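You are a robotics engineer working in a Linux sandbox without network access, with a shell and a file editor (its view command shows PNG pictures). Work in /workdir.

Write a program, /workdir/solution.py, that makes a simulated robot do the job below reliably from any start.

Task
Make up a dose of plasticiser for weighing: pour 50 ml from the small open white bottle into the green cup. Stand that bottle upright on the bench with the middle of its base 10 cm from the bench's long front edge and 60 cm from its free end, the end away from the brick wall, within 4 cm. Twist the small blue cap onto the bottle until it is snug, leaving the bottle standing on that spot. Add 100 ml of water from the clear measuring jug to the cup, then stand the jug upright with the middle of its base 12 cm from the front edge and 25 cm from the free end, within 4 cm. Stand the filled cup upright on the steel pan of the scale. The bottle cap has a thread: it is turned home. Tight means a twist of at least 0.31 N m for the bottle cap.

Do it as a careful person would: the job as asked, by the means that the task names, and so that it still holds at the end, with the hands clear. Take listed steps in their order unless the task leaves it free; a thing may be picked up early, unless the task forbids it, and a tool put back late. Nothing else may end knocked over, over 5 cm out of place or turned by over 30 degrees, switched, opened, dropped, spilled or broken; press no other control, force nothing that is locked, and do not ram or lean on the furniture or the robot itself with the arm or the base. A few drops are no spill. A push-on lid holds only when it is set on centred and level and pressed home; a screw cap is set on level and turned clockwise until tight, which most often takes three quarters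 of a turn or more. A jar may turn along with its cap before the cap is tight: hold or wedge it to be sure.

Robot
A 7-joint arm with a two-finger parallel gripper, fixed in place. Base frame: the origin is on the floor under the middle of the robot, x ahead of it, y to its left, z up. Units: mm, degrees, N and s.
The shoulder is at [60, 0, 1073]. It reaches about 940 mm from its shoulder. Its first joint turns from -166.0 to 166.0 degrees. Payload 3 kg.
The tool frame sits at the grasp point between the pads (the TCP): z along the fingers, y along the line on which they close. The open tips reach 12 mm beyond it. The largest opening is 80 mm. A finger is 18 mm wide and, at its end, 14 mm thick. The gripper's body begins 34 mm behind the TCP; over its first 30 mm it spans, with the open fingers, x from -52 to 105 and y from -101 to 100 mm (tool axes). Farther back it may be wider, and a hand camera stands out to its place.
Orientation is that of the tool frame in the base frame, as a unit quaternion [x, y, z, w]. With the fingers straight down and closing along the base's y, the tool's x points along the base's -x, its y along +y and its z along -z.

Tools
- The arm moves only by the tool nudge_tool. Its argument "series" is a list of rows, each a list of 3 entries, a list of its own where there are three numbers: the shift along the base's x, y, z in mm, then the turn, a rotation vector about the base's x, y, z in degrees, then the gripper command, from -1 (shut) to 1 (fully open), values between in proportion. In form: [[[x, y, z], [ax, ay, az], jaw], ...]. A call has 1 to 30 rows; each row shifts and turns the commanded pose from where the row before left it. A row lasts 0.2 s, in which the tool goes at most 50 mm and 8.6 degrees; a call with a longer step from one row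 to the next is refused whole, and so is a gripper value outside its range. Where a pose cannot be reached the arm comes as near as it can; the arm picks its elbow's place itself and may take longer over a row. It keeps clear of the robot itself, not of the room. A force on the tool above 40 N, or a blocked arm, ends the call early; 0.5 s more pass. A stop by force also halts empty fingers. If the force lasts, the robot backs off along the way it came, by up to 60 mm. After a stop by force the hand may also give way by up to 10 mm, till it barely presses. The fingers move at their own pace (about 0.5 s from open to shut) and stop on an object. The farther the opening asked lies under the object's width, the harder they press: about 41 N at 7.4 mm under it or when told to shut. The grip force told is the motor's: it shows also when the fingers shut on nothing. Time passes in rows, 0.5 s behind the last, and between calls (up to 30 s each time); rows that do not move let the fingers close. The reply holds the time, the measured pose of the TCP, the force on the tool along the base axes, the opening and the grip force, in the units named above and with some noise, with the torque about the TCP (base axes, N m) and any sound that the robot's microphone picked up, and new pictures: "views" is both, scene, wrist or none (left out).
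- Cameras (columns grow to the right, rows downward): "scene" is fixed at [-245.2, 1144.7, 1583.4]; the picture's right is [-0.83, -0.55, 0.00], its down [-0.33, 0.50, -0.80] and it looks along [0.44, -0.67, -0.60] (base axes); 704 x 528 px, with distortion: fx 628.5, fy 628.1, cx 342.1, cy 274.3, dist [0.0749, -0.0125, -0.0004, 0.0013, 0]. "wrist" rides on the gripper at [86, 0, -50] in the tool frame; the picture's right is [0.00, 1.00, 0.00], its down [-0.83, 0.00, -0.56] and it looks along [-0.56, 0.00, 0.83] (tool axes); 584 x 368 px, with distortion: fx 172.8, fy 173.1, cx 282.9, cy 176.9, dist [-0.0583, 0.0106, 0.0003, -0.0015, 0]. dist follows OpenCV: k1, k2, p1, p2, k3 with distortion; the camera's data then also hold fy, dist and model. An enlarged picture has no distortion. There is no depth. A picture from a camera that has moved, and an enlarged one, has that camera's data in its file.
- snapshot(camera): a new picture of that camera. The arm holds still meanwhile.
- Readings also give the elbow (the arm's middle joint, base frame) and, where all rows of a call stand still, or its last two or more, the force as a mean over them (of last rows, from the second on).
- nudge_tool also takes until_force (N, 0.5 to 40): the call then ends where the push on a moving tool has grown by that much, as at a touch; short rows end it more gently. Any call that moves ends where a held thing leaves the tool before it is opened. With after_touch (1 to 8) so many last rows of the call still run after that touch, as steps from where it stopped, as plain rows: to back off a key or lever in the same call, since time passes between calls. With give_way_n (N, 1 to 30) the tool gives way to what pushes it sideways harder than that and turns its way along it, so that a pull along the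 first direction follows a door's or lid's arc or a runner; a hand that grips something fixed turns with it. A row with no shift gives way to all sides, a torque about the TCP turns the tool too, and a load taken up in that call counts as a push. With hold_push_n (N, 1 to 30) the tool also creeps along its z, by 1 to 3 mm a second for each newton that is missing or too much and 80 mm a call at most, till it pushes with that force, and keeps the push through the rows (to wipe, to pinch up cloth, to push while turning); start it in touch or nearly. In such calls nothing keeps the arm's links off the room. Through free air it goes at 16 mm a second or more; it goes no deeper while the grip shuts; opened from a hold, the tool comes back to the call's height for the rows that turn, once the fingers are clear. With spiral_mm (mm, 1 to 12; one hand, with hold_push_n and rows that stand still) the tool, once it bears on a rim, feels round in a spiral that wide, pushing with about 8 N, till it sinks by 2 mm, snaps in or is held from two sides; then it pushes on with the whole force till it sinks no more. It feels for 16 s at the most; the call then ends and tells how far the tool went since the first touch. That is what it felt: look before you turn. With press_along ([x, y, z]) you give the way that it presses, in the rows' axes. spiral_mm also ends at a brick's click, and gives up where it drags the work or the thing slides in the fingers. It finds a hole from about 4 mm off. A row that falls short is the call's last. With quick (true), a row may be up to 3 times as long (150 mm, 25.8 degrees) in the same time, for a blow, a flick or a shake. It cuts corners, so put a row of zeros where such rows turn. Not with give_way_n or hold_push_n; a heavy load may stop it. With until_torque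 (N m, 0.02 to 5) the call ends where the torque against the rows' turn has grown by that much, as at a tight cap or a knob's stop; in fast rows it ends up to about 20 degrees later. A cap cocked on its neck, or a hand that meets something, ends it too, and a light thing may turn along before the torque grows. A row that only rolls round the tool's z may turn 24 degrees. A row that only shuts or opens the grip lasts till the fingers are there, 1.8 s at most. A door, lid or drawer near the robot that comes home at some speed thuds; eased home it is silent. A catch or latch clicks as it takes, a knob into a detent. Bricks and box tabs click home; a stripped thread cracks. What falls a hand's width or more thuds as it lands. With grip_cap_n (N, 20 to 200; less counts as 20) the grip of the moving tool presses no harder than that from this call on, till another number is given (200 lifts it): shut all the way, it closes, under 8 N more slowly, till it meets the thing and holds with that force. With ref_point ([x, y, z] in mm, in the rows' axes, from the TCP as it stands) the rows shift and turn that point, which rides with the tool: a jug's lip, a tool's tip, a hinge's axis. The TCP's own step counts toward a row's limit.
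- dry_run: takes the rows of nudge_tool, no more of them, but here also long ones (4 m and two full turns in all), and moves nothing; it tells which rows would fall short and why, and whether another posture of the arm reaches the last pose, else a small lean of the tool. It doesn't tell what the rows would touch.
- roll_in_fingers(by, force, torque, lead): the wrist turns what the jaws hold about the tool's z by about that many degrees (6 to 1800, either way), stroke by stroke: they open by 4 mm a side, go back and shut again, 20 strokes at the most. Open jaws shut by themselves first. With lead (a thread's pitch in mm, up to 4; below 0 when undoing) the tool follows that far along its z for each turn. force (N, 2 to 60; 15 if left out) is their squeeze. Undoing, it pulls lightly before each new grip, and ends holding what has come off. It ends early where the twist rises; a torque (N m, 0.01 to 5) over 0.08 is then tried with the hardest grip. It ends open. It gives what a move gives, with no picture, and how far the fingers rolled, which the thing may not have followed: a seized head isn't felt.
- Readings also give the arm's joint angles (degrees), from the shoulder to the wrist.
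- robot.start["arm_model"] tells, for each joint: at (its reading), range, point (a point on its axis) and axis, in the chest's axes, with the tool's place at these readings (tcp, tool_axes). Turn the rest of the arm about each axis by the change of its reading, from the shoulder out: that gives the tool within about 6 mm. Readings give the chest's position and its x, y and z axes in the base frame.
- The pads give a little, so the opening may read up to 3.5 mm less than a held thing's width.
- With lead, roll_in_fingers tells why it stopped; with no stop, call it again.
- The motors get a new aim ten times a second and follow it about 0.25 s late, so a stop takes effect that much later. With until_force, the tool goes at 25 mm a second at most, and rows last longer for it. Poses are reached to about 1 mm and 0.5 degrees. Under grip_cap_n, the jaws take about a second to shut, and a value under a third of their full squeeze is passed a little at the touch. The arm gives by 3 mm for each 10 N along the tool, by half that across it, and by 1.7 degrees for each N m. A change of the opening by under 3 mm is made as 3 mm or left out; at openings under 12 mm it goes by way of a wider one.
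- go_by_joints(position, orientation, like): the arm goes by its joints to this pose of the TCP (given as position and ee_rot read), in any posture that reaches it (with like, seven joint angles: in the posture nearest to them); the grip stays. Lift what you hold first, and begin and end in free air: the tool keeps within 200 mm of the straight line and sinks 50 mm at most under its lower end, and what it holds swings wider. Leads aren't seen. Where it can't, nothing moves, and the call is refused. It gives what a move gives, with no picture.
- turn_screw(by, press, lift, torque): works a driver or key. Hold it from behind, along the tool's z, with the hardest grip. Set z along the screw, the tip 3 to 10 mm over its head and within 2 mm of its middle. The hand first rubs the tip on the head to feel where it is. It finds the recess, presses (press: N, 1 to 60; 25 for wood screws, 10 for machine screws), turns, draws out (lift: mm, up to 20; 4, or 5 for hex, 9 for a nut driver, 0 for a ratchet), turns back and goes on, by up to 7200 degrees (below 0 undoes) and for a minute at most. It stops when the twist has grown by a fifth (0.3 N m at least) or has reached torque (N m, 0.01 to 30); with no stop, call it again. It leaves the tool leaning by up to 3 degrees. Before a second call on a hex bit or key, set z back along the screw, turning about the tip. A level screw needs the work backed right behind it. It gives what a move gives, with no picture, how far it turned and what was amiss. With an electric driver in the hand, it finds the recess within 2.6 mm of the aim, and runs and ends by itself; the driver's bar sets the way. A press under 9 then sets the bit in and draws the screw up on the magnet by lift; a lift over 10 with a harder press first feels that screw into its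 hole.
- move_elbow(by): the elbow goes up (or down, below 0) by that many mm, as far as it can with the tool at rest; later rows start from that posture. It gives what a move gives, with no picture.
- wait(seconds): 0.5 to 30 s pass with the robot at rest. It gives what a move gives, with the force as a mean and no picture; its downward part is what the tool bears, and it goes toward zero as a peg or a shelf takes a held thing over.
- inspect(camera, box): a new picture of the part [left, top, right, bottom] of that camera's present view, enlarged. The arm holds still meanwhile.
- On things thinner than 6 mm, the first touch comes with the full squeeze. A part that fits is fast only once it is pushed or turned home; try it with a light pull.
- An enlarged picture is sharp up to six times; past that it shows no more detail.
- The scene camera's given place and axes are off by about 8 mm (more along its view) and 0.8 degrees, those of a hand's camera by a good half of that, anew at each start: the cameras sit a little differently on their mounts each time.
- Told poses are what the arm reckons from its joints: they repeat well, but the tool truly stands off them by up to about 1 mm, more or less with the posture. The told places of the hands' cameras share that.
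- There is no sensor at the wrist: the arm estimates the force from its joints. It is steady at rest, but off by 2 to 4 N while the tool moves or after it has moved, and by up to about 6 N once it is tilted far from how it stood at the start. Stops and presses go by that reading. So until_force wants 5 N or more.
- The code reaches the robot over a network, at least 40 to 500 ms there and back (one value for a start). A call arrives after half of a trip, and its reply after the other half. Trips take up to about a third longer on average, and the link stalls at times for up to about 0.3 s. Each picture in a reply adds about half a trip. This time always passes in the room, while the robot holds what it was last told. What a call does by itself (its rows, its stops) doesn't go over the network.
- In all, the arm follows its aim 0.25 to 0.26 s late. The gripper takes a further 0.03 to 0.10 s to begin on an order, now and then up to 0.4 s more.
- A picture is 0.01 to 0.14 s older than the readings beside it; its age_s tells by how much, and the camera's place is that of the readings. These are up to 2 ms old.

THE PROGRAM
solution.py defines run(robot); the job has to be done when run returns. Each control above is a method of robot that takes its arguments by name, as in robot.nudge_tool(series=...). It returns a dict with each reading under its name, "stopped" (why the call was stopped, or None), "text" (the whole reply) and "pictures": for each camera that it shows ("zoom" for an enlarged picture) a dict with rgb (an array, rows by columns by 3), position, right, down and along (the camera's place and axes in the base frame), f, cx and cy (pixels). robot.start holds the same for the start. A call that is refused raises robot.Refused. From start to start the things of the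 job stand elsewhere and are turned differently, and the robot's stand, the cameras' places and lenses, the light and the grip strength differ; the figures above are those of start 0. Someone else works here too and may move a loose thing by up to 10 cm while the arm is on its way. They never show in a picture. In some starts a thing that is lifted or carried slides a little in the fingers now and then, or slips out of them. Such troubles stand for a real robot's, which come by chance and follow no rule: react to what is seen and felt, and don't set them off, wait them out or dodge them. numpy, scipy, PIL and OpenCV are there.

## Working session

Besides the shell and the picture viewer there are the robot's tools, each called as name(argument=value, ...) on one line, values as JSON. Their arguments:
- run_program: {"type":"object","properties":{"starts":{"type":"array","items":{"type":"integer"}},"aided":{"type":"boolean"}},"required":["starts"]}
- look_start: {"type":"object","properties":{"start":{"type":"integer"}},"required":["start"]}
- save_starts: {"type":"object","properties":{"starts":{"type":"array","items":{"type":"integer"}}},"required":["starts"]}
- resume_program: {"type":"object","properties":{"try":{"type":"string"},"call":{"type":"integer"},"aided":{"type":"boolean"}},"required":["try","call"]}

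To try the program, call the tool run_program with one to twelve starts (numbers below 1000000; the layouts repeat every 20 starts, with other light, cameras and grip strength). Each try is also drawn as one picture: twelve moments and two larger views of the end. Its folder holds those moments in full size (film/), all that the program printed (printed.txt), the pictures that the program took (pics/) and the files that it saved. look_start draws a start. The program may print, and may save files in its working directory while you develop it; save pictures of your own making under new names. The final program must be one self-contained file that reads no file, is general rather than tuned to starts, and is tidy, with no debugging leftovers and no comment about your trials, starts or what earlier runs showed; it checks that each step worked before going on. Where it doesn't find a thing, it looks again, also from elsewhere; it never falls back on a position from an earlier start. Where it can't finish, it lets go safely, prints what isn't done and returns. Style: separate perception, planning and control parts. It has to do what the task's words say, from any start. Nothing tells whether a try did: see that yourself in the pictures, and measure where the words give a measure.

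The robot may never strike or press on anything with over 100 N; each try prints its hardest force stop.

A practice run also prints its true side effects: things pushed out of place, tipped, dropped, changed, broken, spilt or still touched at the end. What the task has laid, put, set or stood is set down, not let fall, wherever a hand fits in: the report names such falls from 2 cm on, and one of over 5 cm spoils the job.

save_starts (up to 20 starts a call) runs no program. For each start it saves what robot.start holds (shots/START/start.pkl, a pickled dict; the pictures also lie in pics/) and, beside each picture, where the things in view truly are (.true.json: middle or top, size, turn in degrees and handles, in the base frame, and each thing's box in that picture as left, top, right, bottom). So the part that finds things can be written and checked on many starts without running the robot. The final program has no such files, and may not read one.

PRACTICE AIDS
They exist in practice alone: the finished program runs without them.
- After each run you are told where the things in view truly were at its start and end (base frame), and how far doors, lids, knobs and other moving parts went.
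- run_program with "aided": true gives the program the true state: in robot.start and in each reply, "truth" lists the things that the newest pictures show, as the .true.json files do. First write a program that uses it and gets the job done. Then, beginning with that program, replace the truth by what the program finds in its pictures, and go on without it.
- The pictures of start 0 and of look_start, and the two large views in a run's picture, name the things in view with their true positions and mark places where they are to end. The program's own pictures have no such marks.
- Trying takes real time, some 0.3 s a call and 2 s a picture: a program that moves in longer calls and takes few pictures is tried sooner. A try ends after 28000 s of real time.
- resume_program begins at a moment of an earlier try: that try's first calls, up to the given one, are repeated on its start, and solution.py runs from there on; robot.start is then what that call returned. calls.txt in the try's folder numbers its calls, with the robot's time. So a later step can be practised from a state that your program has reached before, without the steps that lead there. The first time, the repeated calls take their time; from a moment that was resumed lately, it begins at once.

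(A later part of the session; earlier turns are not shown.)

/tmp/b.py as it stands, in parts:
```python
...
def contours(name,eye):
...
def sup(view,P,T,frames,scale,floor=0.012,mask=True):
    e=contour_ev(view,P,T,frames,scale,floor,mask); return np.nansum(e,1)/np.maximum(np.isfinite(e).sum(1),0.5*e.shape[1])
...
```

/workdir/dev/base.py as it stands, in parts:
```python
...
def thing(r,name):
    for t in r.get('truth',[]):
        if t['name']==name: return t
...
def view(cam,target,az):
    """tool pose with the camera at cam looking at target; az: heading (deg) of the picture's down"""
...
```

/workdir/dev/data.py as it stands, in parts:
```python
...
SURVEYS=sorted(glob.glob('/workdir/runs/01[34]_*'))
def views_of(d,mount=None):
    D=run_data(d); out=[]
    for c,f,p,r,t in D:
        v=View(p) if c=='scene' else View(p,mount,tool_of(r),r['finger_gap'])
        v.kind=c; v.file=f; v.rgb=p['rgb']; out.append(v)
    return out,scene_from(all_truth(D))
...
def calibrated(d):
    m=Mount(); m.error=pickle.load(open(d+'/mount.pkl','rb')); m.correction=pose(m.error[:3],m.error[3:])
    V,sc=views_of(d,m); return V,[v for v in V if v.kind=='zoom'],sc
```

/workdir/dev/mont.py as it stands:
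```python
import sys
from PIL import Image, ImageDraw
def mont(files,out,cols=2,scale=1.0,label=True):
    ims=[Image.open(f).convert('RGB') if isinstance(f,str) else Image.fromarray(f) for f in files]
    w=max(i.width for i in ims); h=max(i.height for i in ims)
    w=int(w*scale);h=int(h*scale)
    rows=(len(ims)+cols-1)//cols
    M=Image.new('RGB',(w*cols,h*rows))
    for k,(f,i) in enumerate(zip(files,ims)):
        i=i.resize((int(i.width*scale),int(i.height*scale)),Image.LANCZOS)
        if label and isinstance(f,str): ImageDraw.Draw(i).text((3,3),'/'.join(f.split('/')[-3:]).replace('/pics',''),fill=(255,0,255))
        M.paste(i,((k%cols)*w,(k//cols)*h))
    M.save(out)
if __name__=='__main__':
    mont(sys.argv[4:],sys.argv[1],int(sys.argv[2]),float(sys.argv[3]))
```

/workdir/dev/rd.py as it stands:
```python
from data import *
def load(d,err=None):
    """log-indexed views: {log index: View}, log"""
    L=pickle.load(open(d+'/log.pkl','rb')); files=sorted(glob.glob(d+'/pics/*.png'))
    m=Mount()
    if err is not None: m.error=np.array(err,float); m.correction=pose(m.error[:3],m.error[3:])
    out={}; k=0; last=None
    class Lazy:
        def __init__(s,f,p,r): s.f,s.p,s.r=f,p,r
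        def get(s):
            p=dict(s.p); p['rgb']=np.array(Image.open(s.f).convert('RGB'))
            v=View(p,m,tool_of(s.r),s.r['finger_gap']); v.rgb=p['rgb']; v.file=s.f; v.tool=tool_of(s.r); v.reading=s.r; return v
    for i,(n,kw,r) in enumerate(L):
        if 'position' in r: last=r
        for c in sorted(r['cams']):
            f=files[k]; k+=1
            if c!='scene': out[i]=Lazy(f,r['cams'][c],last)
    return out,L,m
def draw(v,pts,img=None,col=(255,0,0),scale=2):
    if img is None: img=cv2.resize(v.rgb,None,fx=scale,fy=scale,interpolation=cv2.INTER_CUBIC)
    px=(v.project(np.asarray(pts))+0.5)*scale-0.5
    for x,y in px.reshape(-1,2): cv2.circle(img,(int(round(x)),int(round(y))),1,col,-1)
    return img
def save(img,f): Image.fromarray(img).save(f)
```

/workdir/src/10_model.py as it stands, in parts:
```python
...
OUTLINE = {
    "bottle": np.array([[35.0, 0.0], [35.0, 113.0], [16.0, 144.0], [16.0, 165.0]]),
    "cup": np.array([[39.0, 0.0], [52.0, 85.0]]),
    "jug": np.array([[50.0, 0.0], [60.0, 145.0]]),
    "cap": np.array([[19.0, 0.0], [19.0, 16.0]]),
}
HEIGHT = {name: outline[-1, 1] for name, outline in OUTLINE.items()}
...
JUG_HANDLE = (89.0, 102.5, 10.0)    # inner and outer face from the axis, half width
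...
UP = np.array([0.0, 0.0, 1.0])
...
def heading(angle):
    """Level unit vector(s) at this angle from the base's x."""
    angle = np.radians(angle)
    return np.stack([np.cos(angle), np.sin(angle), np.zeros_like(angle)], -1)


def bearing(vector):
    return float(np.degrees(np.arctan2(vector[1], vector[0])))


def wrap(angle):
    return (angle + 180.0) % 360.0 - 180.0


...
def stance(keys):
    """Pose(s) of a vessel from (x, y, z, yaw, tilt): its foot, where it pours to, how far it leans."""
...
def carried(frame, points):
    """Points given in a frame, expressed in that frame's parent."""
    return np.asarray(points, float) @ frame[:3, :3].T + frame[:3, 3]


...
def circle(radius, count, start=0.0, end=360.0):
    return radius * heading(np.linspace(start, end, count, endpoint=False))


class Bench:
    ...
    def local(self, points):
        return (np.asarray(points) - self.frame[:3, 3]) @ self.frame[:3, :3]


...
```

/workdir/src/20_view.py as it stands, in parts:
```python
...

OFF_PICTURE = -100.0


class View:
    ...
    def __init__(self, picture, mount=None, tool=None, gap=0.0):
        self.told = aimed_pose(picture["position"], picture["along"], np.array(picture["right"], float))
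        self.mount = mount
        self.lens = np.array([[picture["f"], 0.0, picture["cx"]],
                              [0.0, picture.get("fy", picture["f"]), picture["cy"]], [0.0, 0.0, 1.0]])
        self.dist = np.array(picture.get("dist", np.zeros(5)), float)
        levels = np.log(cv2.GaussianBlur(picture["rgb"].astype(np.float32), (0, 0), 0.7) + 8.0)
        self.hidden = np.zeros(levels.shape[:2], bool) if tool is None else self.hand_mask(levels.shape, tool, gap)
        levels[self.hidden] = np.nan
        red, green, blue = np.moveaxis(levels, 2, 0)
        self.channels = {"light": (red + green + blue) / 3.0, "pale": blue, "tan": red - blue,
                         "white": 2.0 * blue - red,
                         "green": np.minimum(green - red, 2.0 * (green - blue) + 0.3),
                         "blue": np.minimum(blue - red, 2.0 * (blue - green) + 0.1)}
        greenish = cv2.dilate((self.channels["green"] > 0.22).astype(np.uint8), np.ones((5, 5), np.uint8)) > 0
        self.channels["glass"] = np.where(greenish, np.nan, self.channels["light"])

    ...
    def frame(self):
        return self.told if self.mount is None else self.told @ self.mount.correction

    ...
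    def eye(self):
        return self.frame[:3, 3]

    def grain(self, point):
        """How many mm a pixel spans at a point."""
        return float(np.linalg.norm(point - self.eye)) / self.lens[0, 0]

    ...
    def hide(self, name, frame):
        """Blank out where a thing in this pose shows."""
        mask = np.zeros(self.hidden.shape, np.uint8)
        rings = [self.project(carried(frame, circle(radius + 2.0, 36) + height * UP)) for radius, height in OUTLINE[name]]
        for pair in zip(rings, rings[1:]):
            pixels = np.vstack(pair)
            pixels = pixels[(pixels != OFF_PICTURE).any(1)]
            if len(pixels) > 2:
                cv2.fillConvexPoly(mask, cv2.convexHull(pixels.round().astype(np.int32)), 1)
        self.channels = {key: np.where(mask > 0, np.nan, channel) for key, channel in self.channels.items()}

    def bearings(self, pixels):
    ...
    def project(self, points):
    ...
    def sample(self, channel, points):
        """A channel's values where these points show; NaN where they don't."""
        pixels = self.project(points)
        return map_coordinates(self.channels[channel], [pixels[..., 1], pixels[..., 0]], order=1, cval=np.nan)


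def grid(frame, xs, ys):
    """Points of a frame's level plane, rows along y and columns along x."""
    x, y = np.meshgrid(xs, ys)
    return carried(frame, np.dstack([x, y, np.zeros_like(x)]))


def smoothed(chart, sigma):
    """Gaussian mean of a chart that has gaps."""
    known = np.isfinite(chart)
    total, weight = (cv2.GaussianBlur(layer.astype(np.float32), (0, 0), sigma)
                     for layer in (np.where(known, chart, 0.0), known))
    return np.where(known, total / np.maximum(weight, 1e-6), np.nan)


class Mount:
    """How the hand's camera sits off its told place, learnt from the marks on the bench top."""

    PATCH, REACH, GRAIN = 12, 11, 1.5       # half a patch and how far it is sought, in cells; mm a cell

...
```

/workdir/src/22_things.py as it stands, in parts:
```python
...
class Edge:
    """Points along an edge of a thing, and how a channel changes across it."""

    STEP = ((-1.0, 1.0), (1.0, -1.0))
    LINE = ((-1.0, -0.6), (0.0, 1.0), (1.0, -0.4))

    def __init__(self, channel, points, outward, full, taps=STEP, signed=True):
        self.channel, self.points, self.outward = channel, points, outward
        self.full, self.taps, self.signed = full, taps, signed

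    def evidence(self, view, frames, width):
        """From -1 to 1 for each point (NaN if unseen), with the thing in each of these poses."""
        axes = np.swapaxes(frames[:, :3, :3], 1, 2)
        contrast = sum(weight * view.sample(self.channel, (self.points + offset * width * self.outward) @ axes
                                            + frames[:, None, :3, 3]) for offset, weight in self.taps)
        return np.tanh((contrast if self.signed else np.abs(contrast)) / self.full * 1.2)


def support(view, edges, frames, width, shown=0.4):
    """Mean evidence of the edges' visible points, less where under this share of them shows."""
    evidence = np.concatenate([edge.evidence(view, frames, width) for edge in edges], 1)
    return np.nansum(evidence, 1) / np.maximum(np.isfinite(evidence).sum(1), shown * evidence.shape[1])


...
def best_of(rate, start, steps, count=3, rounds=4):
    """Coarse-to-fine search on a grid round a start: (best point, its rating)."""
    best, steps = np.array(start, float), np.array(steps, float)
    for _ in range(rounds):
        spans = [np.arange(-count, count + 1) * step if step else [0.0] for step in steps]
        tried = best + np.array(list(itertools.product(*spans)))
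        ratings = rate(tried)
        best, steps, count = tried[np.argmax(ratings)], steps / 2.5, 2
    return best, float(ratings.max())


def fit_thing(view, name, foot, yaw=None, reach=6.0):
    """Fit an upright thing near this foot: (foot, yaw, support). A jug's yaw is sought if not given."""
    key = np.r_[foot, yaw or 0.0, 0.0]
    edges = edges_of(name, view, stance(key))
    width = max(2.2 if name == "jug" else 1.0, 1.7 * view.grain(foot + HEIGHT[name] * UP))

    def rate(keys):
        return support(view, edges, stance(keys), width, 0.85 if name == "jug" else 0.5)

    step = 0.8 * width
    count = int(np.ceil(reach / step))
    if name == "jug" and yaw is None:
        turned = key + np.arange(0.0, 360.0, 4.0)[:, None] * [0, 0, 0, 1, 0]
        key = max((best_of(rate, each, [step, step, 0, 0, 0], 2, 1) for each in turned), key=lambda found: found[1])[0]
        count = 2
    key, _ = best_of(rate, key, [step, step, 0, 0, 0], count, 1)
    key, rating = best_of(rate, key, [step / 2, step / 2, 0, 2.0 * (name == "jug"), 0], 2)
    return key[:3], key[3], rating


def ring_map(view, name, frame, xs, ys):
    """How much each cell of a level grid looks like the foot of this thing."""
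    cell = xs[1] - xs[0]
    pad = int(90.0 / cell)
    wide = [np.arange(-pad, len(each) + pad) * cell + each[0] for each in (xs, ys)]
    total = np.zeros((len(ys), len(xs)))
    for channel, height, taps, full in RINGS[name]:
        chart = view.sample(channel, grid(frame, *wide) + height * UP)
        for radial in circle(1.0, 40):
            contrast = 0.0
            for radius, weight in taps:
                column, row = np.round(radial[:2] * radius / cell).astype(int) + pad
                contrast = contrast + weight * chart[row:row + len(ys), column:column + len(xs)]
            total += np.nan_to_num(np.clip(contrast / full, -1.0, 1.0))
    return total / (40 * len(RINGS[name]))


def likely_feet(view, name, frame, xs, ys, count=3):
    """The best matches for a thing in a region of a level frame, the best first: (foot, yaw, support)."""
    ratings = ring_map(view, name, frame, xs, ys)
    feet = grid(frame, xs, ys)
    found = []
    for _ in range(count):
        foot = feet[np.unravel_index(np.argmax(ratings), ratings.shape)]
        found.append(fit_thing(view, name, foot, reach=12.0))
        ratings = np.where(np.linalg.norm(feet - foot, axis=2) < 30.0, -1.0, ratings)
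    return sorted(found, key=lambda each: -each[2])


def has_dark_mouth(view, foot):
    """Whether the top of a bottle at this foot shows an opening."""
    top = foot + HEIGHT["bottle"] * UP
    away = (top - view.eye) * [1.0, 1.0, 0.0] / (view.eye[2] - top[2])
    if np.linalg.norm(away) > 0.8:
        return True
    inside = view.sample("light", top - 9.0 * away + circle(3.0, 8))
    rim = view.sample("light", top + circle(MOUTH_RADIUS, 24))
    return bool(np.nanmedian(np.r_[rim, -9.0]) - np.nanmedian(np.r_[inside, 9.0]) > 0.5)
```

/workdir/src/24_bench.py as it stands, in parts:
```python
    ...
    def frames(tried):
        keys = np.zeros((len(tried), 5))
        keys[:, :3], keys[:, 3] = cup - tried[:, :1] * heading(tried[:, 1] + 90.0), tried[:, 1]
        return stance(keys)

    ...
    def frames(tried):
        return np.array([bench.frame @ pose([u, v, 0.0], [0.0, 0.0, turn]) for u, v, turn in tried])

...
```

```bash
cd /tmp; cat > d.py <<'E'
from b import *
for d in SURVEYS:
    try: V,Z,sc=calibrated(d)
    except Exception as e: print(d,e); continue
    key=np.r_[sc.foot['jug'],sc.yaw['jug'],0]
    for v in V:
        if v.kind=='scene': continue
        P,T=contours('jug',carried(np.linalg.inv(stance(key)),v.eye))
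        if np.isfinite(v.sample('light',carried(stance(key),P))).mean()<0.85 or np.linalg.norm((v.eye-key[:3])[:2])>260: continue
        g=v.grain(key[:3]+145*UP)
        s=1.2 if g>0.8 else 2.0
        k,r=best_of(lambda ks:sup(v,P,T,stance(ks),s),key,[2,2,0,2,0],3,3)
        fal=[best_of(lambda ks:sup(v,P,T,stance(ks),s),key+np.r_[30*heading(a),0,0],[2,2,0,2,0],3,2)[1] for a in range(0,360,90)]
        fy=max(best_of(lambda ks:sup(v,P,T,stance(ks),s),k+np.r_[0,0,0,a,0],[1,1,0,2,0],2,1)[1] for a in range(20,345,10))
        f,y,ro=fit_thing(v,'jug',key[:3])
        print(d[-7:],v.file[-13:-4],f'g{g:.2f}',(k-key)[[0,1,3]].round(1),round(r,2),'false',round(max(fal),2),'fyaw',round(fy,2),'| old',(f-key[:3])[:2].round(1),round(wrap(y-key[3]),1),round(ro,2))
E
python3 d.py
```

```text
start24 007_wrist g1.45 [-1.2  0.  -0.8] 0.57 false 0.17 fyaw 0.53 | old [-0.4  3. ] -107.9 0.5
start24 027_wrist g1.22 [ 0.5 -0.8 -1.2] 0.51 false 0.17 fyaw 0.51 | old [0.7 0.5] 1.2 0.73
start24 /028_zoom g0.58 [0.8 0.3 0.8] 0.49 false 0.13 fyaw 0.45 | old [0.9 0.5] -0.3 0.82
start35 000_wrist g1.99 [-2.5 -1.7  8.2] 0.57 false 0.19 fyaw 0.54 | old [-0.9 -1. ] -0.4 0.7
start35 002_wrist g1.89 [ 0.8 -0.8  1.1] 0.55 false 0.28 fyaw 0.51 | old [ 0.4 -0.8] 85.5 0.45
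start35 /003_zoom g1.00 [ 0.8 -0.5  1.3] 0.6 false 0.26 fyaw 0.51 | old [ 0.5 -0.9] -0.9 0.55
start35 007_wrist g1.43 [-0.3 -2.   0.5] 0.58 false 0.17 fyaw 0.54 | old [-0.4 -0.5] -0.3 0.75
start35 /008_zoom g0.85 [-0.8 -2.8  0.4] 0.7 false 0.17 fyaw 0.61 | old [-0.5 -1.3] -0.3 0.82
start35 028_wrist g1.25 [-0.3 -2.5  1.7] 0.6 false 0.17 fyaw 0.54 | old [-0.7 -0.8] 1.7 0.81
start35 /029_zoom g0.59 [-0.8 -2.   0. ] 0.61 false 0.12 fyaw 0.5 | old [-0.1 -1.1] -0.1 0.89
start21 002_wrist g2.08 [-1.7  0.3 -0.3] 0.47 false 0.38 fyaw 0.44 | old [-0.8 -2.3] 2.4 0.43
start21 007_wrist g1.36 [-0.5  2.  -0.3] 0.59 false 0.21 fyaw 0.52 | old [ 0.5 -0.1] -0.1 0.63
start21 /008_zoom g0.81 [-0.5  1.5  0. ] 0.64 false 0.19 fyaw 0.55 | old [-0.3 -0.3] 0.5 0.7
start21 023_wrist g1.20 [-0.3  2.3 -2. ] 0.55 false 0.2 fyaw 0.5 | old [0.5 1.3] -0.6 0.72
start21 /024_zoom g0.57 [-1.3  1.2  0. ] 0.49 false 0.12 fyaw 0.43 | old [0.2 1.2] -0.8 0.81
start22 002_wrist g2.02 [ 0.3  1.2 -1.5] 0.46 false 0.25 fyaw 0.45 | old [ 0.6 -0.1] -0.1 0.47
start22 007_wrist g1.49 [-1.5 -0.5  4. ] 0.59 false 0.34 fyaw 0.57 | old [-1.5 -0.7] -1.9 0.64
start22 /008_zoom g0.88 [-3.2  0.3 -0.8] 0.53 false 0.28 fyaw 0.55 | old [-1.  -0.1] -0.8 0.69
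start22 026_wrist g1.30 [-2.   0.3  0. ] 0.59 false 0.16 fyaw 0.54 | old [-0.3 -0.2] 0.4 0.73
start22 /027_zoom g0.62 [-1.2  0.5 -0.5] 0.5 false 0.12 fyaw 0.44 | old [ 0.2 -0.1] 0.8 0.78
start23 000_wrist g1.66 [-0.3 -1.5  0.3] 0.53 false 0.16 fyaw 0.46 | old [1.6 0.2] -1.5 0.65
start23 002_wrist g1.84 [ 1.7 -1.2  0.3] 0.58 false 0.2 fyaw 0.54 | old [ 1.8 -0.5] 0.0 0.31
start23 /003_zoom g0.97 [ 2.3 -1.2  0.3] 0.6 false 0.15 fyaw 0.54 | old [ 2.1 -0.6] 0.3 0.39
start23 007_wrist g1.42 [ 1.5 -1.2 -0.3] 0.48 false 0.18 fyaw 0.44 | old [ 1.8 -0.4] 0.0 0.75
start23 /008_zoom g0.84 [ 1.2 -2.  -0.3] 0.52 false 0.16 fyaw 0.48 | old [ 2.  -0.5] 0.1 0.79
start23 026_wrist g1.24 [ 0.3 -0.8  0.3] 0.57 false 0.2 fyaw 0.5 | old [ 1.2 -0.2] -1.2 0.78
start23 /027_zoom g0.59 [ 0.8 -1.7  0.3] 0.53 false 0.15 fyaw 0.44 | old [ 1.3 -0.7] -0.2 0.82
start26 002_wrist g1.83 [ 1.1  0.8 -0.2] 0.5 false 0.21 fyaw 0.48 | old [ 0.7 -1.4] -0.8 0.39
start26 005_wrist g1.41 [0.5 0.5 0. ] 0.54 false 0.18 fyaw 0.51 | old [1.4 0.4] 0.2 0.73
start26 /006_zoom g0.84 [ 1.1  1.7 -2. ] 0.57 false 0.18 fyaw 0.53 | old [1.5 0.5] -0.3 0.83
start26 023_wrist g1.24 [ 0.  -0.8  0. ] 0.61 false 0.22 fyaw 0.54 | old [ 0.9 -0.5] 0.8 0.79
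start26 /024_zoom g0.59 [ 0.8 -0.8  0.3] 0.56 false 0.15 fyaw 0.48 | old [ 1.5 -0.3] -0.5 0.85
start27 002_wrist g1.90 [-0.3 -0.5  0. ] 0.53 false 0.18 fyaw 0.5 | old [-1.2 -1.8] 0.3 0.39
start27 007_wrist g1.48 [ 0.3  1.5 -0.3] 0.51 false 0.18 fyaw 0.47 | old [-0.2  1.7] -0.4 0.79
start27 /008_zoom g0.88 [ 0.5  2.  -1.1] 0.56 false 0.19 fyaw 0.52 | old [-0.1  1.6] 0.6 0.92
start27 028_wrist g1.31 [-2.   1.5  0. ] 0.59 false 0.17 fyaw 0.52 | old [-1.   1.8] 0.9 0.82
start27 /029_zoom g0.62 [-1.5  0.5  0.3] 0.53 false 0.11 fyaw 0.44 | old [-1.   1.3] -0.2 0.96
start29 000_wrist g1.67 [-1.1 -0.3 -0.2] 0.55 false 0.19 fyaw 0.49 | old [ 0.3 -1. ] -0.2 0.5
start29 002_wrist g1.84 [ 0.  -0.3  0. ] 0.53 false 0.2 fyaw 0.49 | old [-0.3 -2.2] -0.5 0.42
start29 005_wrist g1.43 [ 0.  -1.1  0.3] 0.5 false 0.17 fyaw 0.48 | old [ 0.4 -0.5] 0.1 0.81
start29 /006_zoom g0.85 [ 0.5  0.  -1.5] 0.56 false 0.16 fyaw 0.53 | old [ 0.4 -0.3] -0.5 0.89
start29 024_wrist g1.25 [-0.8 -1.2  0.3] 0.6 false 0.22 fyaw 0.54 | old [ 0.5 -1.1] -0.5 0.82
start29 /025_zoom g0.59 [ 0.  -1.1  0.3] 0.54 false 0.16 fyaw 0.47 | old [ 1.  -0.7] 0.3 0.87
start31 002_wrist g1.89 [ 0.   0.  -0.9] 0.42 false 0.26 fyaw 0.39 | old [-1.9 -0.3] 18.5 0.45
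start31 007_wrist g1.37 [-0.3  1.5  0. ] 0.61 false 0.17 fyaw 0.53 | old [-0.8  1.6] 0.3 0.84
start31 /008_zoom g0.81 [0.3 2.  0.8] 0.61 false 0.14 fyaw 0.51 | old [-1.   1.6] 0.4 0.9
start31 025_wrist g1.23 [ 0.  -0.3 -1.1] 0.61 false 0.25 fyaw 0.53 | old [-0.8 -0.3] 0.4 0.77
start31 /027_zoom g0.59 [0.3 0.5 0.5] 0.59 false 0.13 fyaw 0.48 | old [-0.4 -0.3] 0.1 0.86
start32 009_wrist g1.43 [-0.9  0.  -0.8] 0.6 false 0.19 fyaw 0.56 | old [-0.8 -1.5] 0.1 0.75
start32 /010_zoom g0.85 [-0.9  0.  -0.6] 0.64 false 0.18 fyaw 0.57 | old [-0.3 -0.9] 0.4 0.79
start32 026_wrist g1.26 [-1.2  0.9  2. ] 0.58 false 0.22 fyaw 0.54 | old [-0.8 -0.3] 0.1 0.76
start32 /027_zoom g0.60 [-1.2  0.   0. ] 0.53 false 0.11 fyaw 0.48 | old [-0.9 -0.6] 0.9 0.83
start38 002_wrist g1.77 [-1.5 -1.2  0.3] 0.47 false 0.17 fyaw 0.43 | old [-2.3  1. ] 1.1 0.48
start38 006_wrist g1.45 [-1.5  0.  -0.3] 0.53 false 0.23 fyaw 0.43 | old [-0.4 -0.5] 0.2 0.5
start38 /007_zoom g0.86 [-2.3  0.5 -0.6] 0.55 false 0.21 fyaw 0.45 | old [-1.1  0.3] 0.4 0.67
start38 025_wrist g1.21 [-0.9 -2.   1.6] 0.58 false 0.18 fyaw 0.51 | old [-1.5 -1. ] 1.3 0.8
start38 /026_zoom g0.57 [-2.   0.   0.3] 0.52 false 0.13 fyaw 0.42 | old [-1.2 -0.6] 1.0 0.87
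start39 008_wrist g1.41 [-1.5 -0.8 -2. ] 0.61 false 0.14 fyaw 0.51 | old [-0.6 -0.4] -0.5 0.73
start39 /009_zoom g0.84 [ 0.5 -2.   0.5] 0.57 false 0.13 fyaw 0.5 | old [-0.1 -0.7] -0.3 0.76
start39 028_wrist g1.24 [-1.5 -2.3  0.8] 0.58 false 0.15 fyaw 0.54 | old [-1.2 -0.9] -0.5 0.84
start39 /029_zoom g0.59 [-2.  -1.5  0.3] 0.61 false 0.13 fyaw 0.53 | old [-1.2 -1. ] -1.7 0.89
```

```bash
cd /workdir; cp -r src src_bak1; python3 - <<'E'
import re
def sub(f,a,b,n=1):
    s=open(f).read(); assert s.count(a)>=1,(f,a); open(f,'w').write(s.replace(a,b) if n==0 else s.replace(a,b,n))
f='src/10_model.py'
sub(f,'[16.0, 144.0], [16.0, 165.0]]','[16.4, 144.0], [16.4, 165.0]]')
sub(f,'[52.0, 85.0]]','[51.85, 85.0]]')
f='src/20_view.py'
sub(f,'''OFF_PICTURE = -100.0
''','''OFF_PICTURE = -100.0
FINGER_DISTANCE = 85.0              # from the hand's camera: nearer things are not hidden by the hand
''')
sub(f,'''        levels = np.log(cv2.GaussianBlur(picture["rgb"].astype(np.float32), (0, 0), 0.7) + 8.0)
        self.hidden''','''        self.levels = np.log(cv2.GaussianBlur(picture["rgb"].astype(np.float32), (0, 0), 0.7) + 8.0)
        self.flows = {}
        levels = self.levels.copy()
        self.hidden''')
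sub(f,'''        self.channels = {key: np.where(mask > 0, np.nan, channel) for key, channel in self.channels.items()}
''','''        self.hidden |= mask > 0
        self.channels = {key: np.where(self.hidden, np.nan, channel) for key, channel in self.channels.items()}
''')
sub(f,'''        return map_coordinates(self.channels[channel], [pixels[..., 1], pixels[..., 0]], order=1, cval=np.nan)
''','''        return map_coordinates(self.channels[channel], [pixels[..., 1], pixels[..., 0]], order=1, cval=np.nan)

    def flow(self, scale):
        """The way of the brightness changes round each pixel, as cosine and sine of twice its angle."""
        if scale not in self.flows:
            levels = cv2.GaussianBlur(self.levels, (0, 0), 0.57)
            across, down = cv2.Sobel(levels, -1, 1, 0, scale=0.125), cv2.Sobel(levels, -1, 0, 1, scale=0.125)
            xx, yy, xy = (across * across).mean(2), (down * down).mean(2), (across * down).mean(2)
            self.flows[scale] = [cv2.GaussianBlur(part / (xx + yy + 0.012 ** 2), (0, 0), scale)
                                 for part in (xx - yy, 2.0 * xy)]
        return self.flows[scale]

    def alignment(self, points, tangents, scale):
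        """From -1 to 1, how well the picture's lines run along these tangents; NaN where they don't show."""
        pixels = self.project(points)
        run = self.project(points + tangents) - pixels
        angle, places = 2.0 * np.arctan2(run[..., 1], run[..., 0]), [pixels[..., 1], pixels[..., 0]]
        cosine, sine = (map_coordinates(part, places, order=1, cval=np.nan) for part in self.flow(scale))
        hidden = map_coordinates(self.hidden, places, order=0) & (np.linalg.norm(points - self.eye, axis=-1) > FINGER_DISTANCE)
        return np.where(hidden, np.nan, -cosine * np.cos(angle) - sine * np.sin(angle))
''')
E
cat > /tmp/new22.py <<'E'


# ---- finding the round things

# Rings that give a thing away from above: channel, height, (radius, weight) pairs, the contrast that counts fully.
RINGS = {
    "cup": [("green", 85.0, ((46.0, 1.0), (58.0, -1.0)), 0.3), ("green", 85.0, ((25.0, 1.0), (85.0, -1.0)), 0.3)],
    "cap": [("blue", 16.0, ((14.0, 1.0), (25.0, -1.0)), 0.4)],
    "bottle": [("light", 160.0, ((6.0, -1.0), (16.0, 1.0)), 1.0), ("pale", 113.0, ((31.0, 1.0), (40.0, -1.0)), 0.25)],
}
# The channel in which a thing stands out from its ground, the contrast that counts fully, the height it shows from.
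STANDS_OUT = {"cup": ("green", 0.45, 45.0), "cap": ("blue", 0.8, 0.0), "bottle": ("white", 0.3, 0.0)}
LEAST_SUPPORT = {"cup": 0.5, "cap": 0.55, "bottle": 0.55, "jug": 0.33}
JUG_RIM = np.array([[0, 70.0], [6, 69.3], [12, 66.6], [18, 63.9], [24, 61.5], [30, 60.1], [38, 59.3], [48, 58.9]])
MOUTH_RADIUS = 14.8


def placed(points, frames):
    """Points of a thing with the thing in each of these poses: (poses, points, 3)."""
    return points @ np.swapaxes(frames[:, :3, :3], 1, 2) + frames[:, None, :3, 3]


class Edge:
    """Points along an edge of a thing, and how a channel changes across it."""

    STEP = ((-1.0, 1.0), (1.0, -1.0))
    LINE = ((-1.0, -0.6), (0.0, 1.0), (1.0, -0.4))

    def __init__(self, channel, points, outward, full, taps=STEP, signed=True):
        self.channel, self.points, self.outward = channel, points, outward
        self.full, self.taps, self.signed = full, taps, signed

    def evidence(self, view, frames, width):
        """From -1 to 1 for each point (NaN if unseen), with the thing in each of these poses."""
        contrast = sum(weight * view.sample(self.channel, placed(self.points + offset * width * self.outward, frames))
                       for offset, weight in self.taps)
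        return np.tanh((contrast if self.signed else np.abs(contrast)) / self.full * 1.2)


class Contour:
    """Points along lines of a thing that show by their direction alone, whatever their colour."""

    def __init__(self, lines):
        self.points = np.vstack([(line[1:] + line[:-1]) / 2.0 for line in lines])
        self.tangents = np.vstack([np.diff(line, axis=0) / 4.0 for line in lines])

    def keep(self, chosen):
        self.points, self.tangents = self.points[chosen], self.tangents[chosen]
        return self

    def evidence(self, view, frames, scale):
        return view.alignment(placed(self.points, frames), self.tangents @ np.swapaxes(frames[:, :3, :3], 1, 2), scale)


def support(view, edges, frames, width, shown=0.4):
    """Mean evidence of the edges' visible points, less where under this share of them shows."""
    evidence = np.concatenate([edge.evidence(view, frames, width) for edge in edges], 1)
    return np.nansum(evidence, 1) / np.maximum(np.isfinite(evidence).sum(1), shown * evidence.shape[1])


def is_hidden(name, points, eye, reach):
    """Whether the lines of sight through these points pass through the thing, within this reach of them."""
    sights = (eye - points) / np.linalg.norm(eye - points, axis=1, keepdims=True)
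    along = points[:, None] + reach[:, None] * sights[:, None]
    radius = np.interp(along[..., 2], OUTLINE[name][:, 1], OUTLINE[name][:, 0], left=0.0, right=0.0)
    return (np.hypot(along[..., 0], along[..., 1]) < radius).any(1)


def flanks(name, eye, spacing):
    """The lines where a round thing's wall turns away from an eye in the thing's frame."""
    lines = []
    for (r0, h0), (r1, h1) in zip(OUTLINE[name], OUTLINE[name][1:]):
        cosine = (r0 + (r1 - r0) / (h1 - h0) * (eye[2] - h0)) / max(np.hypot(*eye[:2]), 1e-6)
        for side in (-1.0, 1.0) if abs(cosine) < 1.0 else ():
            radial = heading(bearing(eye) + side * np.degrees(np.arccos(cosine)))
            lines.append(np.linspace(r0 * radial + h0 * UP, r1 * radial + h1 * UP, int((h1 - h0) / spacing) + 2)[1:-1])
    return lines


def silhouette(name, eye):
    """The edge between a round thing and its ground, for an eye in the thing's frame."""
    channel, full, lowest = STANDS_OUT[name]
    count = 48 if name == "cap" else 72
    points = np.vstack([circle(radius, count) + height * UP for radius, height in OUTLINE[name]] + flanks(name, eye, 5.0))
    outward = heading(np.degrees(np.arctan2(points[:, 1], points[:, 0])))
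    facing = np.abs((outward * (eye - points)).sum(1)) / np.linalg.norm(eye - points, axis=1)
    free = ~is_hidden(name, points + 1.5 * outward, eye, np.arange(-200.0, 200.0)) & (facing < 0.85) & (points[:, 2] >= lowest)
    return Edge(channel, points[free], outward[free], full)


def jug_rim(angles):
    return np.interp(np.abs(wrap(angles)), *JUG_RIM.T)[:, None] * heading(angles) + HEIGHT["jug"] * UP


def ring(radius, height, count):
    return radius * heading(np.linspace(0.0, 360.0, count + 1)) + height * UP


def contour_of(name, eye):
    """The lines of a thing that show to an eye in the thing's frame."""
    lines = flanks(name, eye, 3.0)
    if name == "jug":
        handle = [np.linspace([-90.0, y, 132.0], [-62.0, y, 132.0], 12) for y in (-9.0, 9.0)]
        return Contour(lines + handle + [jug_rim(np.linspace(0.0, 360.0, 145)), ring(50.0, 1.0, 48)])
    contour = Contour(lines + [ring(radius, height, 2 * int(radius + 6.0)) for radius, height in OUTLINE[name]])
    return contour.keep(~is_hidden(name, contour.points * [1.03, 1.03, 1.0], eye, np.arange(3.0, 200.0)))


def jug_marks():
    """The edges that tell which way the jug points: its rim with the spout, and its handle."""
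    rim = jug_rim(np.r_[np.arange(-45.0, 45.0, 2.5), np.arange(45.0, 315.0, 5.0)])
    outward = np.cross(np.roll(rim, -1, 0) - np.roll(rim, 1, 0), UP)
    outward /= np.linalg.norm(outward, axis=1, keepdims=True)
    sides = np.array([[x, y, 135.0] for x in np.arange(-92.0, -63.0, 2.5) for y in (-JUG_HANDLE[2], JUG_HANDLE[2])])
    return [Edge("glass", rim, outward, 0.06, Edge.LINE),
            Edge("pale", sides, sides * [0.0, 1.0 / JUG_HANDLE[2], 0.0], 0.12, signed=False)]


def eye_in(frame, view):
    return carried(np.linalg.inv(frame), view.eye)


def best_of(rate, start, steps, count=3, rounds=4):
    """Coarse-to-fine search on a grid round a start: (best point, its rating)."""
    best, steps = np.array(start, float), np.array(steps, float)
    for _ in range(rounds):
        spans = [np.arange(-count, count + 1) * step if step else [0.0] for step in steps]
        tried = best + np.array(list(itertools.product(*spans)))
        ratings = rate(tried)
        best, steps, count = tried[np.argmax(ratings)], steps / 2.5, 2
    return best, float(ratings.max())


def fit_jug(view, foot, yaw, reach):
    """Fit the jug near this foot, seeking its yaw all round if none is given: (foot, yaw, support)."""
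    key = np.r_[foot, yaw or 0.0, 0.0]
    grain = view.grain(foot + HEIGHT["jug"] * UP)
    scale, step = (1.2, 2.0 * grain) if grain > 0.8 else (2.0, 2.0)

    def lines(keys):
        return support(view, [contour_of("jug", eye_in(stance(key), view))], stance(keys), scale, 0.5)

    key, _ = best_of(lines, key, [step, step, 0, 0, 0], int(np.ceil(reach / step)), 2)
    if yaw is not None:
        key, rating = best_of(lines, key, [1.0, 1.0, 0, 3.0, 0], 3, 2)
        return key[:3], key[3], rating

    def marks(keys):
        return support(view, jug_marks(), stance(keys), max(2.2, 1.7 * grain), 0.85)

    turned = key + np.array(list(itertools.product((-1.5, 0, 1.5), (-1.5, 0, 1.5), [0], np.arange(0.0, 360.0, 4.0), [0])))
    key = max(turned[np.argsort(-marks(turned))[:120]], key=lambda each: marks(each[None]) + support(
        view, [contour_of("jug", eye_in(stance(each), view))], stance(each[None]), scale, 0.5))
    key, _ = best_of(lambda keys: marks(keys) + lines(keys), key, [1.0, 1.0, 0, 1.5, 0], 2, 2)
    return key[:3], key[3], float(lines(key[None])[0])


def fit_thing(view, name, foot, yaw=None, reach=6.0):
    """Fit an upright thing near this foot: (foot, yaw, support)."""
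    if name == "jug":
        return fit_jug(view, foot, yaw, reach)
    key = np.r_[foot, 0.0, 0.0]
    edges = [silhouette(name, view.eye - foot)]
    width = max(1.0, 1.7 * view.grain(foot + HEIGHT[name] * UP))
    key, rating = best_of(lambda keys: support(view, edges, stance(keys), width, 0.5),
                          key, [0.8 * width, 0.8 * width, 0, 0, 0], int(np.ceil(reach / 0.8 / width)), 4)
    return key[:3], 0.0, rating


def ring_map(view, name, frame, xs, ys):
    """How much each cell of a level grid looks like the foot of this thing."""
    cell = xs[1] - xs[0]
    pad = int(90.0 / cell)
    wide = grid(frame, *[np.arange(-pad, len(each) + pad) * cell + each[0] for each in (xs, ys)])

    def moved(chart, offset):
        column, row = np.round(offset[:2] / cell).astype(int) + pad
        return chart[row:row + len(ys), column:column + len(xs)]

    votes = []
    if name == "jug":
        for radius, height in ((JUG_RIM[-1, 1], HEIGHT["jug"]), OUTLINE["jug"][0]):
            for angle in np.arange(0.0, 180.0, 12.0):
                chart = view.alignment(wide + height * UP, frame[:3, :3] @ heading(angle + 90.0), 1.2)
                votes += [moved(chart, side * radius * heading(angle)) for side in (-1.0, 1.0)]
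    for channel, height, taps, full in RINGS.get(name, ()):
        chart = view.sample(channel, wide + height * UP)
        votes += [np.clip(sum(weight * moved(chart, radius * radial) for radius, weight in taps) / full, -1.0, 1.0)
                  for radial in circle(1.0, 40)]
    return np.nan_to_num(votes).mean(0)


def likely_feet(view, name, frame, xs, ys, count=3):
    """The best matches for a thing in a region of a level frame, the best first: (foot, yaw, support)."""
    ratings = ring_map(view, name, frame, xs, ys)
    feet = grid(frame, xs, ys)
    found = []
    for _ in range(count):
        foot = feet[np.unravel_index(np.argmax(ratings), ratings.shape)]
        found.append(fit_thing(view, name, foot, reach=12.0))
        ratings = np.where(np.linalg.norm(feet - foot, axis=2) < 30.0, -1.0, ratings)
    return sorted(found, key=lambda each: -each[2])


def has_dark_mouth(view, foot):
    """Whether the top of a bottle at this foot shows an opening."""
    top = foot + HEIGHT["bottle"] * UP
    away = (top - view.eye) * [1.0, 1.0, 0.0] / (view.eye[2] - top[2])
    if np.linalg.norm(away) > 0.8:
        return True
    inside = view.sample("light", top - 9.0 * away + circle(3.0, 8))
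    rim = view.sample("light", top + circle(MOUTH_RADIUS, 24))
    return bool(np.nanmedian(np.r_[rim, -9.0]) - np.nanmedian(np.r_[inside, 9.0]) > 0.5)
E
cp /tmp/new22.py src/22_things.py
cat > /tmp/d.py <<'E'
import sys; sys.path.insert(0,'/workdir/dev')
from rd import *
import time
for d in SURVEYS+['/workdir/runs/016_start24']:
    try: V,Z,sc=calibrated(d)
    except Exception as e:
        m=Mount(); m.error=np.load(d+'/mount.npy') if 0 else np.zeros(6); V,sc=views_of(d,m)
    key=np.r_[sc.foot['jug'],sc.yaw['jug'],0]
    for v in V:
        if v.kind=='scene': continue
        P=contour_of('jug',eye_in(stance(key),v)).points
        if np.isfinite(v.sample('light',carried(stance(key),P))).mean()<0.85 or np.linalg.norm((v.eye-key[:3])[:2])>300: continue
        t0=time.time()
        if v.kind=='wrist':
            x=sc.bench.local(v.eye)[0]
            F=likely_feet(v,'jug',sc.bench.frame,np.arange(x-350,x+350,2.),np.arange(10,340,2.))
        else: F=[fit_thing(v,'jug',key[:3]+[5,-4,0],reach=8)]
        print(d[-7:],v.file[-13:-4],' | '.join(f'{(f-key[:3])[:2].round(1)} {wrap(y-key[3]):.1f} {r:.2f}' for f,y,r in F[:2]),f'{time.time()-t0:.1f}s')
E
python3 /tmp/d.py
```

```text
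start24 007_wrist [-0.7  1.5] -111.4 0.51 | [209.3  79.7] 133.5 0.32 1.4s
start24 027_wrist [0.7 0.3] 1.5 0.49 | [  29.1 -102.6] 57.5 0.19 2.0s
start24 /028_zoom [1.  0.6] -0.3 0.49 0.3s
start35 000_wrist [-1.3 -1.1] -0.4 0.51 | [ 165.6 -167.3] 57.1 0.35 1.3s
start35 002_wrist [ 0.4 -1.1] 85.5 0.49 | [ 136. -121.] 151.0 0.37 1.6s
start35 /003_zoom [ 0.7 -0.8] -1.0 0.58 0.2s
start35 007_wrist [-0.5 -0.5] -0.1 0.56 | [ 140.2 -170.6] -12.1 0.30 1.7s
start35 /008_zoom [-0.1 -2.1] -162.5 0.55 0.2s
start35 028_wrist [-0.7 -1. ] 1.5 0.59 | [ 167.5 -156.8] 59.0 0.29 1.7s
start35 /029_zoom [-0.8 -1.3] 1.1 0.60 0.2s
start21 002_wrist [230.2  -4.3] -24.4 0.47 | [211.8 -28.8] -4.1 0.34 1.5s
start21 007_wrist [ 0.2 -0.2] 0.5 0.55 | [-283.4 -147.8] -125.0 0.39 1.4s
start21 /008_zoom [-0.2 -0. ] 0.6 0.58 0.2s
start21 023_wrist [0.4 1.4] -1.0 0.55 | [284.4 -26.7] 171.0 0.41 1.9s
start21 /024_zoom [0.1 1.4] -0.4 0.49 0.3s
start22 002_wrist [0.8 0.1] -0.4 0.45 | [183.8  16.7] -0.4 0.40 2.6s
start22 007_wrist [-10.6   2.7] 163.0 0.44 | [-323.5 -159.4] -9.6 0.37 2.3s
start22 /008_zoom [-1.1 -0.2] -1.0 0.53 0.3s
start22 026_wrist [-0.5 -0.1] 0.5 0.58 | [166.6  40.4] -107.5 0.51 2.4s
start22 /027_zoom [-0.3 -0.7] -1.0 0.48 0.3s
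start23 000_wrist [ 1.4 -0.3] -0.9 0.52 | [191.1   3.9] 160.9 0.25 2.5s
start23 002_wrist [153.5  23. ] 51.1 0.39 | [136.6   2.2] 166.1 0.33 1.5s
start23 /003_zoom [ 2.3 -0.7] 0.6 0.60 0.2s
start23 007_wrist [ 1.8 -0.5] 0.0 0.48 | [-363.1 -104.3] -136.0 0.38 1.4s
start23 /008_zoom [ 1.8 -0.6] -1.5 0.50 0.2s
start23 026_wrist [ 1.1 -0.1] -0.6 0.56 | [-55.7 203. ] -52.0 0.21 1.4s
start23 /027_zoom [ 1.3 -0.6] 0.0 0.51 0.2s
start26 002_wrist [ 1.1 -0.9] 0.0 0.49 | [154.   14.4] 176.6 0.37 2.2s
start26 005_wrist [1.3 0.4] 0.0 0.54 | [-363.4  -99.5] -41.5 0.36 2.4s
start26 /006_zoom [1.4 0.3] -0.6 0.57 0.2s
start26 023_wrist [ 0.7 -0.6] -0.6 0.61 | [218.6  -9.8] -167.0 0.46 1.2s
start26 /024_zoom [ 1.5 -0.4] -0.6 0.55 0.2s
start27 002_wrist [-0.9 -1.5] 0.0 0.52 | [149.7 -13. ] -50.1 0.43 1.3s
start27 007_wrist [-0.1  1.6] -0.6 0.51 | [-369.6  -93.9] -133.5 0.31 1.3s
start27 /008_zoom [0.1 1.6] 0.6 0.55 0.2s
start27 028_wrist [-1.   1.6] 0.0 0.59 | [ -1.1 207.4] -56.6 0.23 1.3s
start27 /029_zoom [-1.1  1.2] 0.0 0.53 0.2s
start29 000_wrist [ 0.1 -0.8] 0.0 0.53 | [194.4 -20.7] 174.5 0.30 1.2s
start29 002_wrist [152.   21.1] -177.3 0.38 | [136.2  -3.5] 163.4 0.36 1.2s
start29 005_wrist [ 0.1 -0.7] 0.0 0.51 | [-364.3 -106. ] -132.6 0.37 1.3s
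start29 /006_zoom [ 0.2 -0.5] -0.6 0.57 0.2s
start29 024_wrist [ 0.5 -1. ] 0.0 0.59 | [216.7  -9.9] -164.9 0.42 1.2s
start29 /025_zoom [ 0.9 -0.8] 0.0 0.54 0.2s
start31 002_wrist [142.7 -94.1] -9.9 0.40 | [ 116.5 -107.5] 86.1 0.34 1.2s
start31 007_wrist [-0.8  1.6] 0.5 0.61 | [116.7 -60.8] 173.1 0.29 1.3s
start31 /008_zoom [-1.   1.6] 0.5 0.61 0.2s
start31 025_wrist [-0.8 -0.4] 0.2 0.60 | [ 82.8 191. ] 101.7 0.14 1.3s
start31 /027_zoom [-0.4 -0.3] 0.0 0.58 0.2s
start32 009_wrist [-0.5 -1.1] -0.6 0.60 | [277.4 -26.2] -28.6 0.52 1.2s
start32 /010_zoom [-0.7 -0.4] -0.6 0.63 0.2s
start32 026_wrist [-0.9 -0.4] 0.0 0.55 | [292.7 -41.2] -53.8 0.25 1.2s
start32 /027_zoom [-0.8 -0.7] 0.9 0.52 0.2s
start38 002_wrist [-1.9  0.6] -1.1 0.44 | [110.7  53.6] 89.0 0.31 1.2s
start38 006_wrist [-1.  -0.3] 0.4 0.53 | [-383.1  -45.4] 146.2 0.34 1.2s
start38 /007_zoom [-1.   0.2] 0.4 0.51 0.2s
start38 025_wrist [-1.5 -1.1] 1.0 0.57 | [195.4  62.2] 129.0 0.41 1.2s
start38 /026_zoom [-1.1 -0.5] 1.0 0.51 0.2s
start39 008_wrist [-0.8 -0.2] -0.5 0.60 | [213.9  51.4] 85.6 0.53 1.2s
start39 /009_zoom [-0.3 -0.4] -0.5 0.57 0.2s
start39 028_wrist [-1.4 -0.9] -0.5 0.57 | [114.3  62.3] 49.6 0.43 1.2s
start39 /029_zoom [-1.4 -1.1] -0.2 0.61 0.2s
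start24 011_wrist [-3.2 -5.2] 0.9 0.47 | [-86.5 415.9] -103.4 0.39 1.2s
start24 017_wrist [0.1 0.7] -0.9 0.49 | [ -6.5 -21.2] -132.0 0.38 1.3s
start24 /018_zoom [0.4 0. ] 0.6 0.54 0.2s
start24 /021_zoom [0.6 0. ] 0.6 0.53 0.2s
start24 041_wrist [1.6 1.6] -0.9 0.55 | [   5.  -184.9] 54.5 0.37 1.3s
start24 /042_zoom [1.4 1.6] 0.0 0.55 0.2s
start24 /043_zoom [1.6 1.8] 2.7 0.53 0.2s
start24 049_wrist [   1.9 -115.1] -47.4 0.39 | [ -11.6 -135.9] 133.5 0.31 1.3s
```

```bash
cd /workdir; cat > /tmp/e.py <<'E'
import sys; sys.path.insert(0,'/workdir/dev')
from rd import *
for d,n in (('013_start35','008_zoom'),('013_start24','007_wrist'),('013_start35','002_wrist'),('014_start22','007_wrist')):
    V,Z,sc=calibrated('/workdir/runs/'+d); v=[x for x in V if n in x.file][0]
    key=np.r_[sc.foot['jug'],sc.yaw['jug'],0]; g=v.grain(key[:3]+145*UP)
    f,y,r=fit_thing(v,'jug',key[:3]+[5,-4,0],reach=8); k2=np.r_[f,y,0]
    for k in (key,key+[-.5,-1.3,0,0,0],k2):
        print(d,n,(k-key).round(1),[round(float(support(v,[e],stance(k[None]),max(2.2,1.7*g),0.85)[0]),2) for e in jug_marks()],round(float(support(v,[contour_of('jug',eye_in(stance(k),v))],stance(k[None]),1.2,0.5)[0]),2))
    save(draw(v,carried(stance(k2),contour_of('jug',eye_in(stance(k2),v)).points),scale=1),f'/tmp/e_{d}_{n}.png')
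E
python3 /tmp/e.py; python3 dev/mont.py /tmp/m.png 2 1 /tmp/e_*.png
```

```text
013_start35 008_zoom [0. 0. 0. 0. 0.] [0.69, 0.85] 0.55
013_start35 008_zoom [-0.5 -1.3  0.   0.   0. ] [0.89, 0.83] 0.64
013_start35 008_zoom [ -0.1  -2.1   0.  197.5   0. ] [0.61, 0.96] 0.55
013_start24 007_wrist [0. 0. 0. 0. 0.] [0.24, 0.73] 0.56
013_start24 007_wrist [-0.5 -1.3  0.   0.   0. ] [0.23, 0.64] 0.56
013_start24 007_wrist [ -0.8   1.6   0.  248.6   0. ] [0.39, 0.9] 0.51
013_start35 002_wrist [0. 0. 0. 0. 0.] [0.21, 0.44] 0.55
013_start35 002_wrist [-0.5 -1.3  0.   0.   0. ] [0.31, 0.43] 0.53
013_start35 002_wrist [ 0.4 -1.2  0.  85.5  0. ] [0.36, 0.86] 0.49
014_start22 007_wrist [0. 0. 0. 0. 0.] [0.45, 0.59] 0.55
014_start22 007_wrist [-0.5 -1.3  0.   0.   0. ] [0.51, 0.73] 0.55
014_start22 007_wrist [-1.2 -0.8  0.  -0.1  0. ] [0.55, 0.73] 0.57
```

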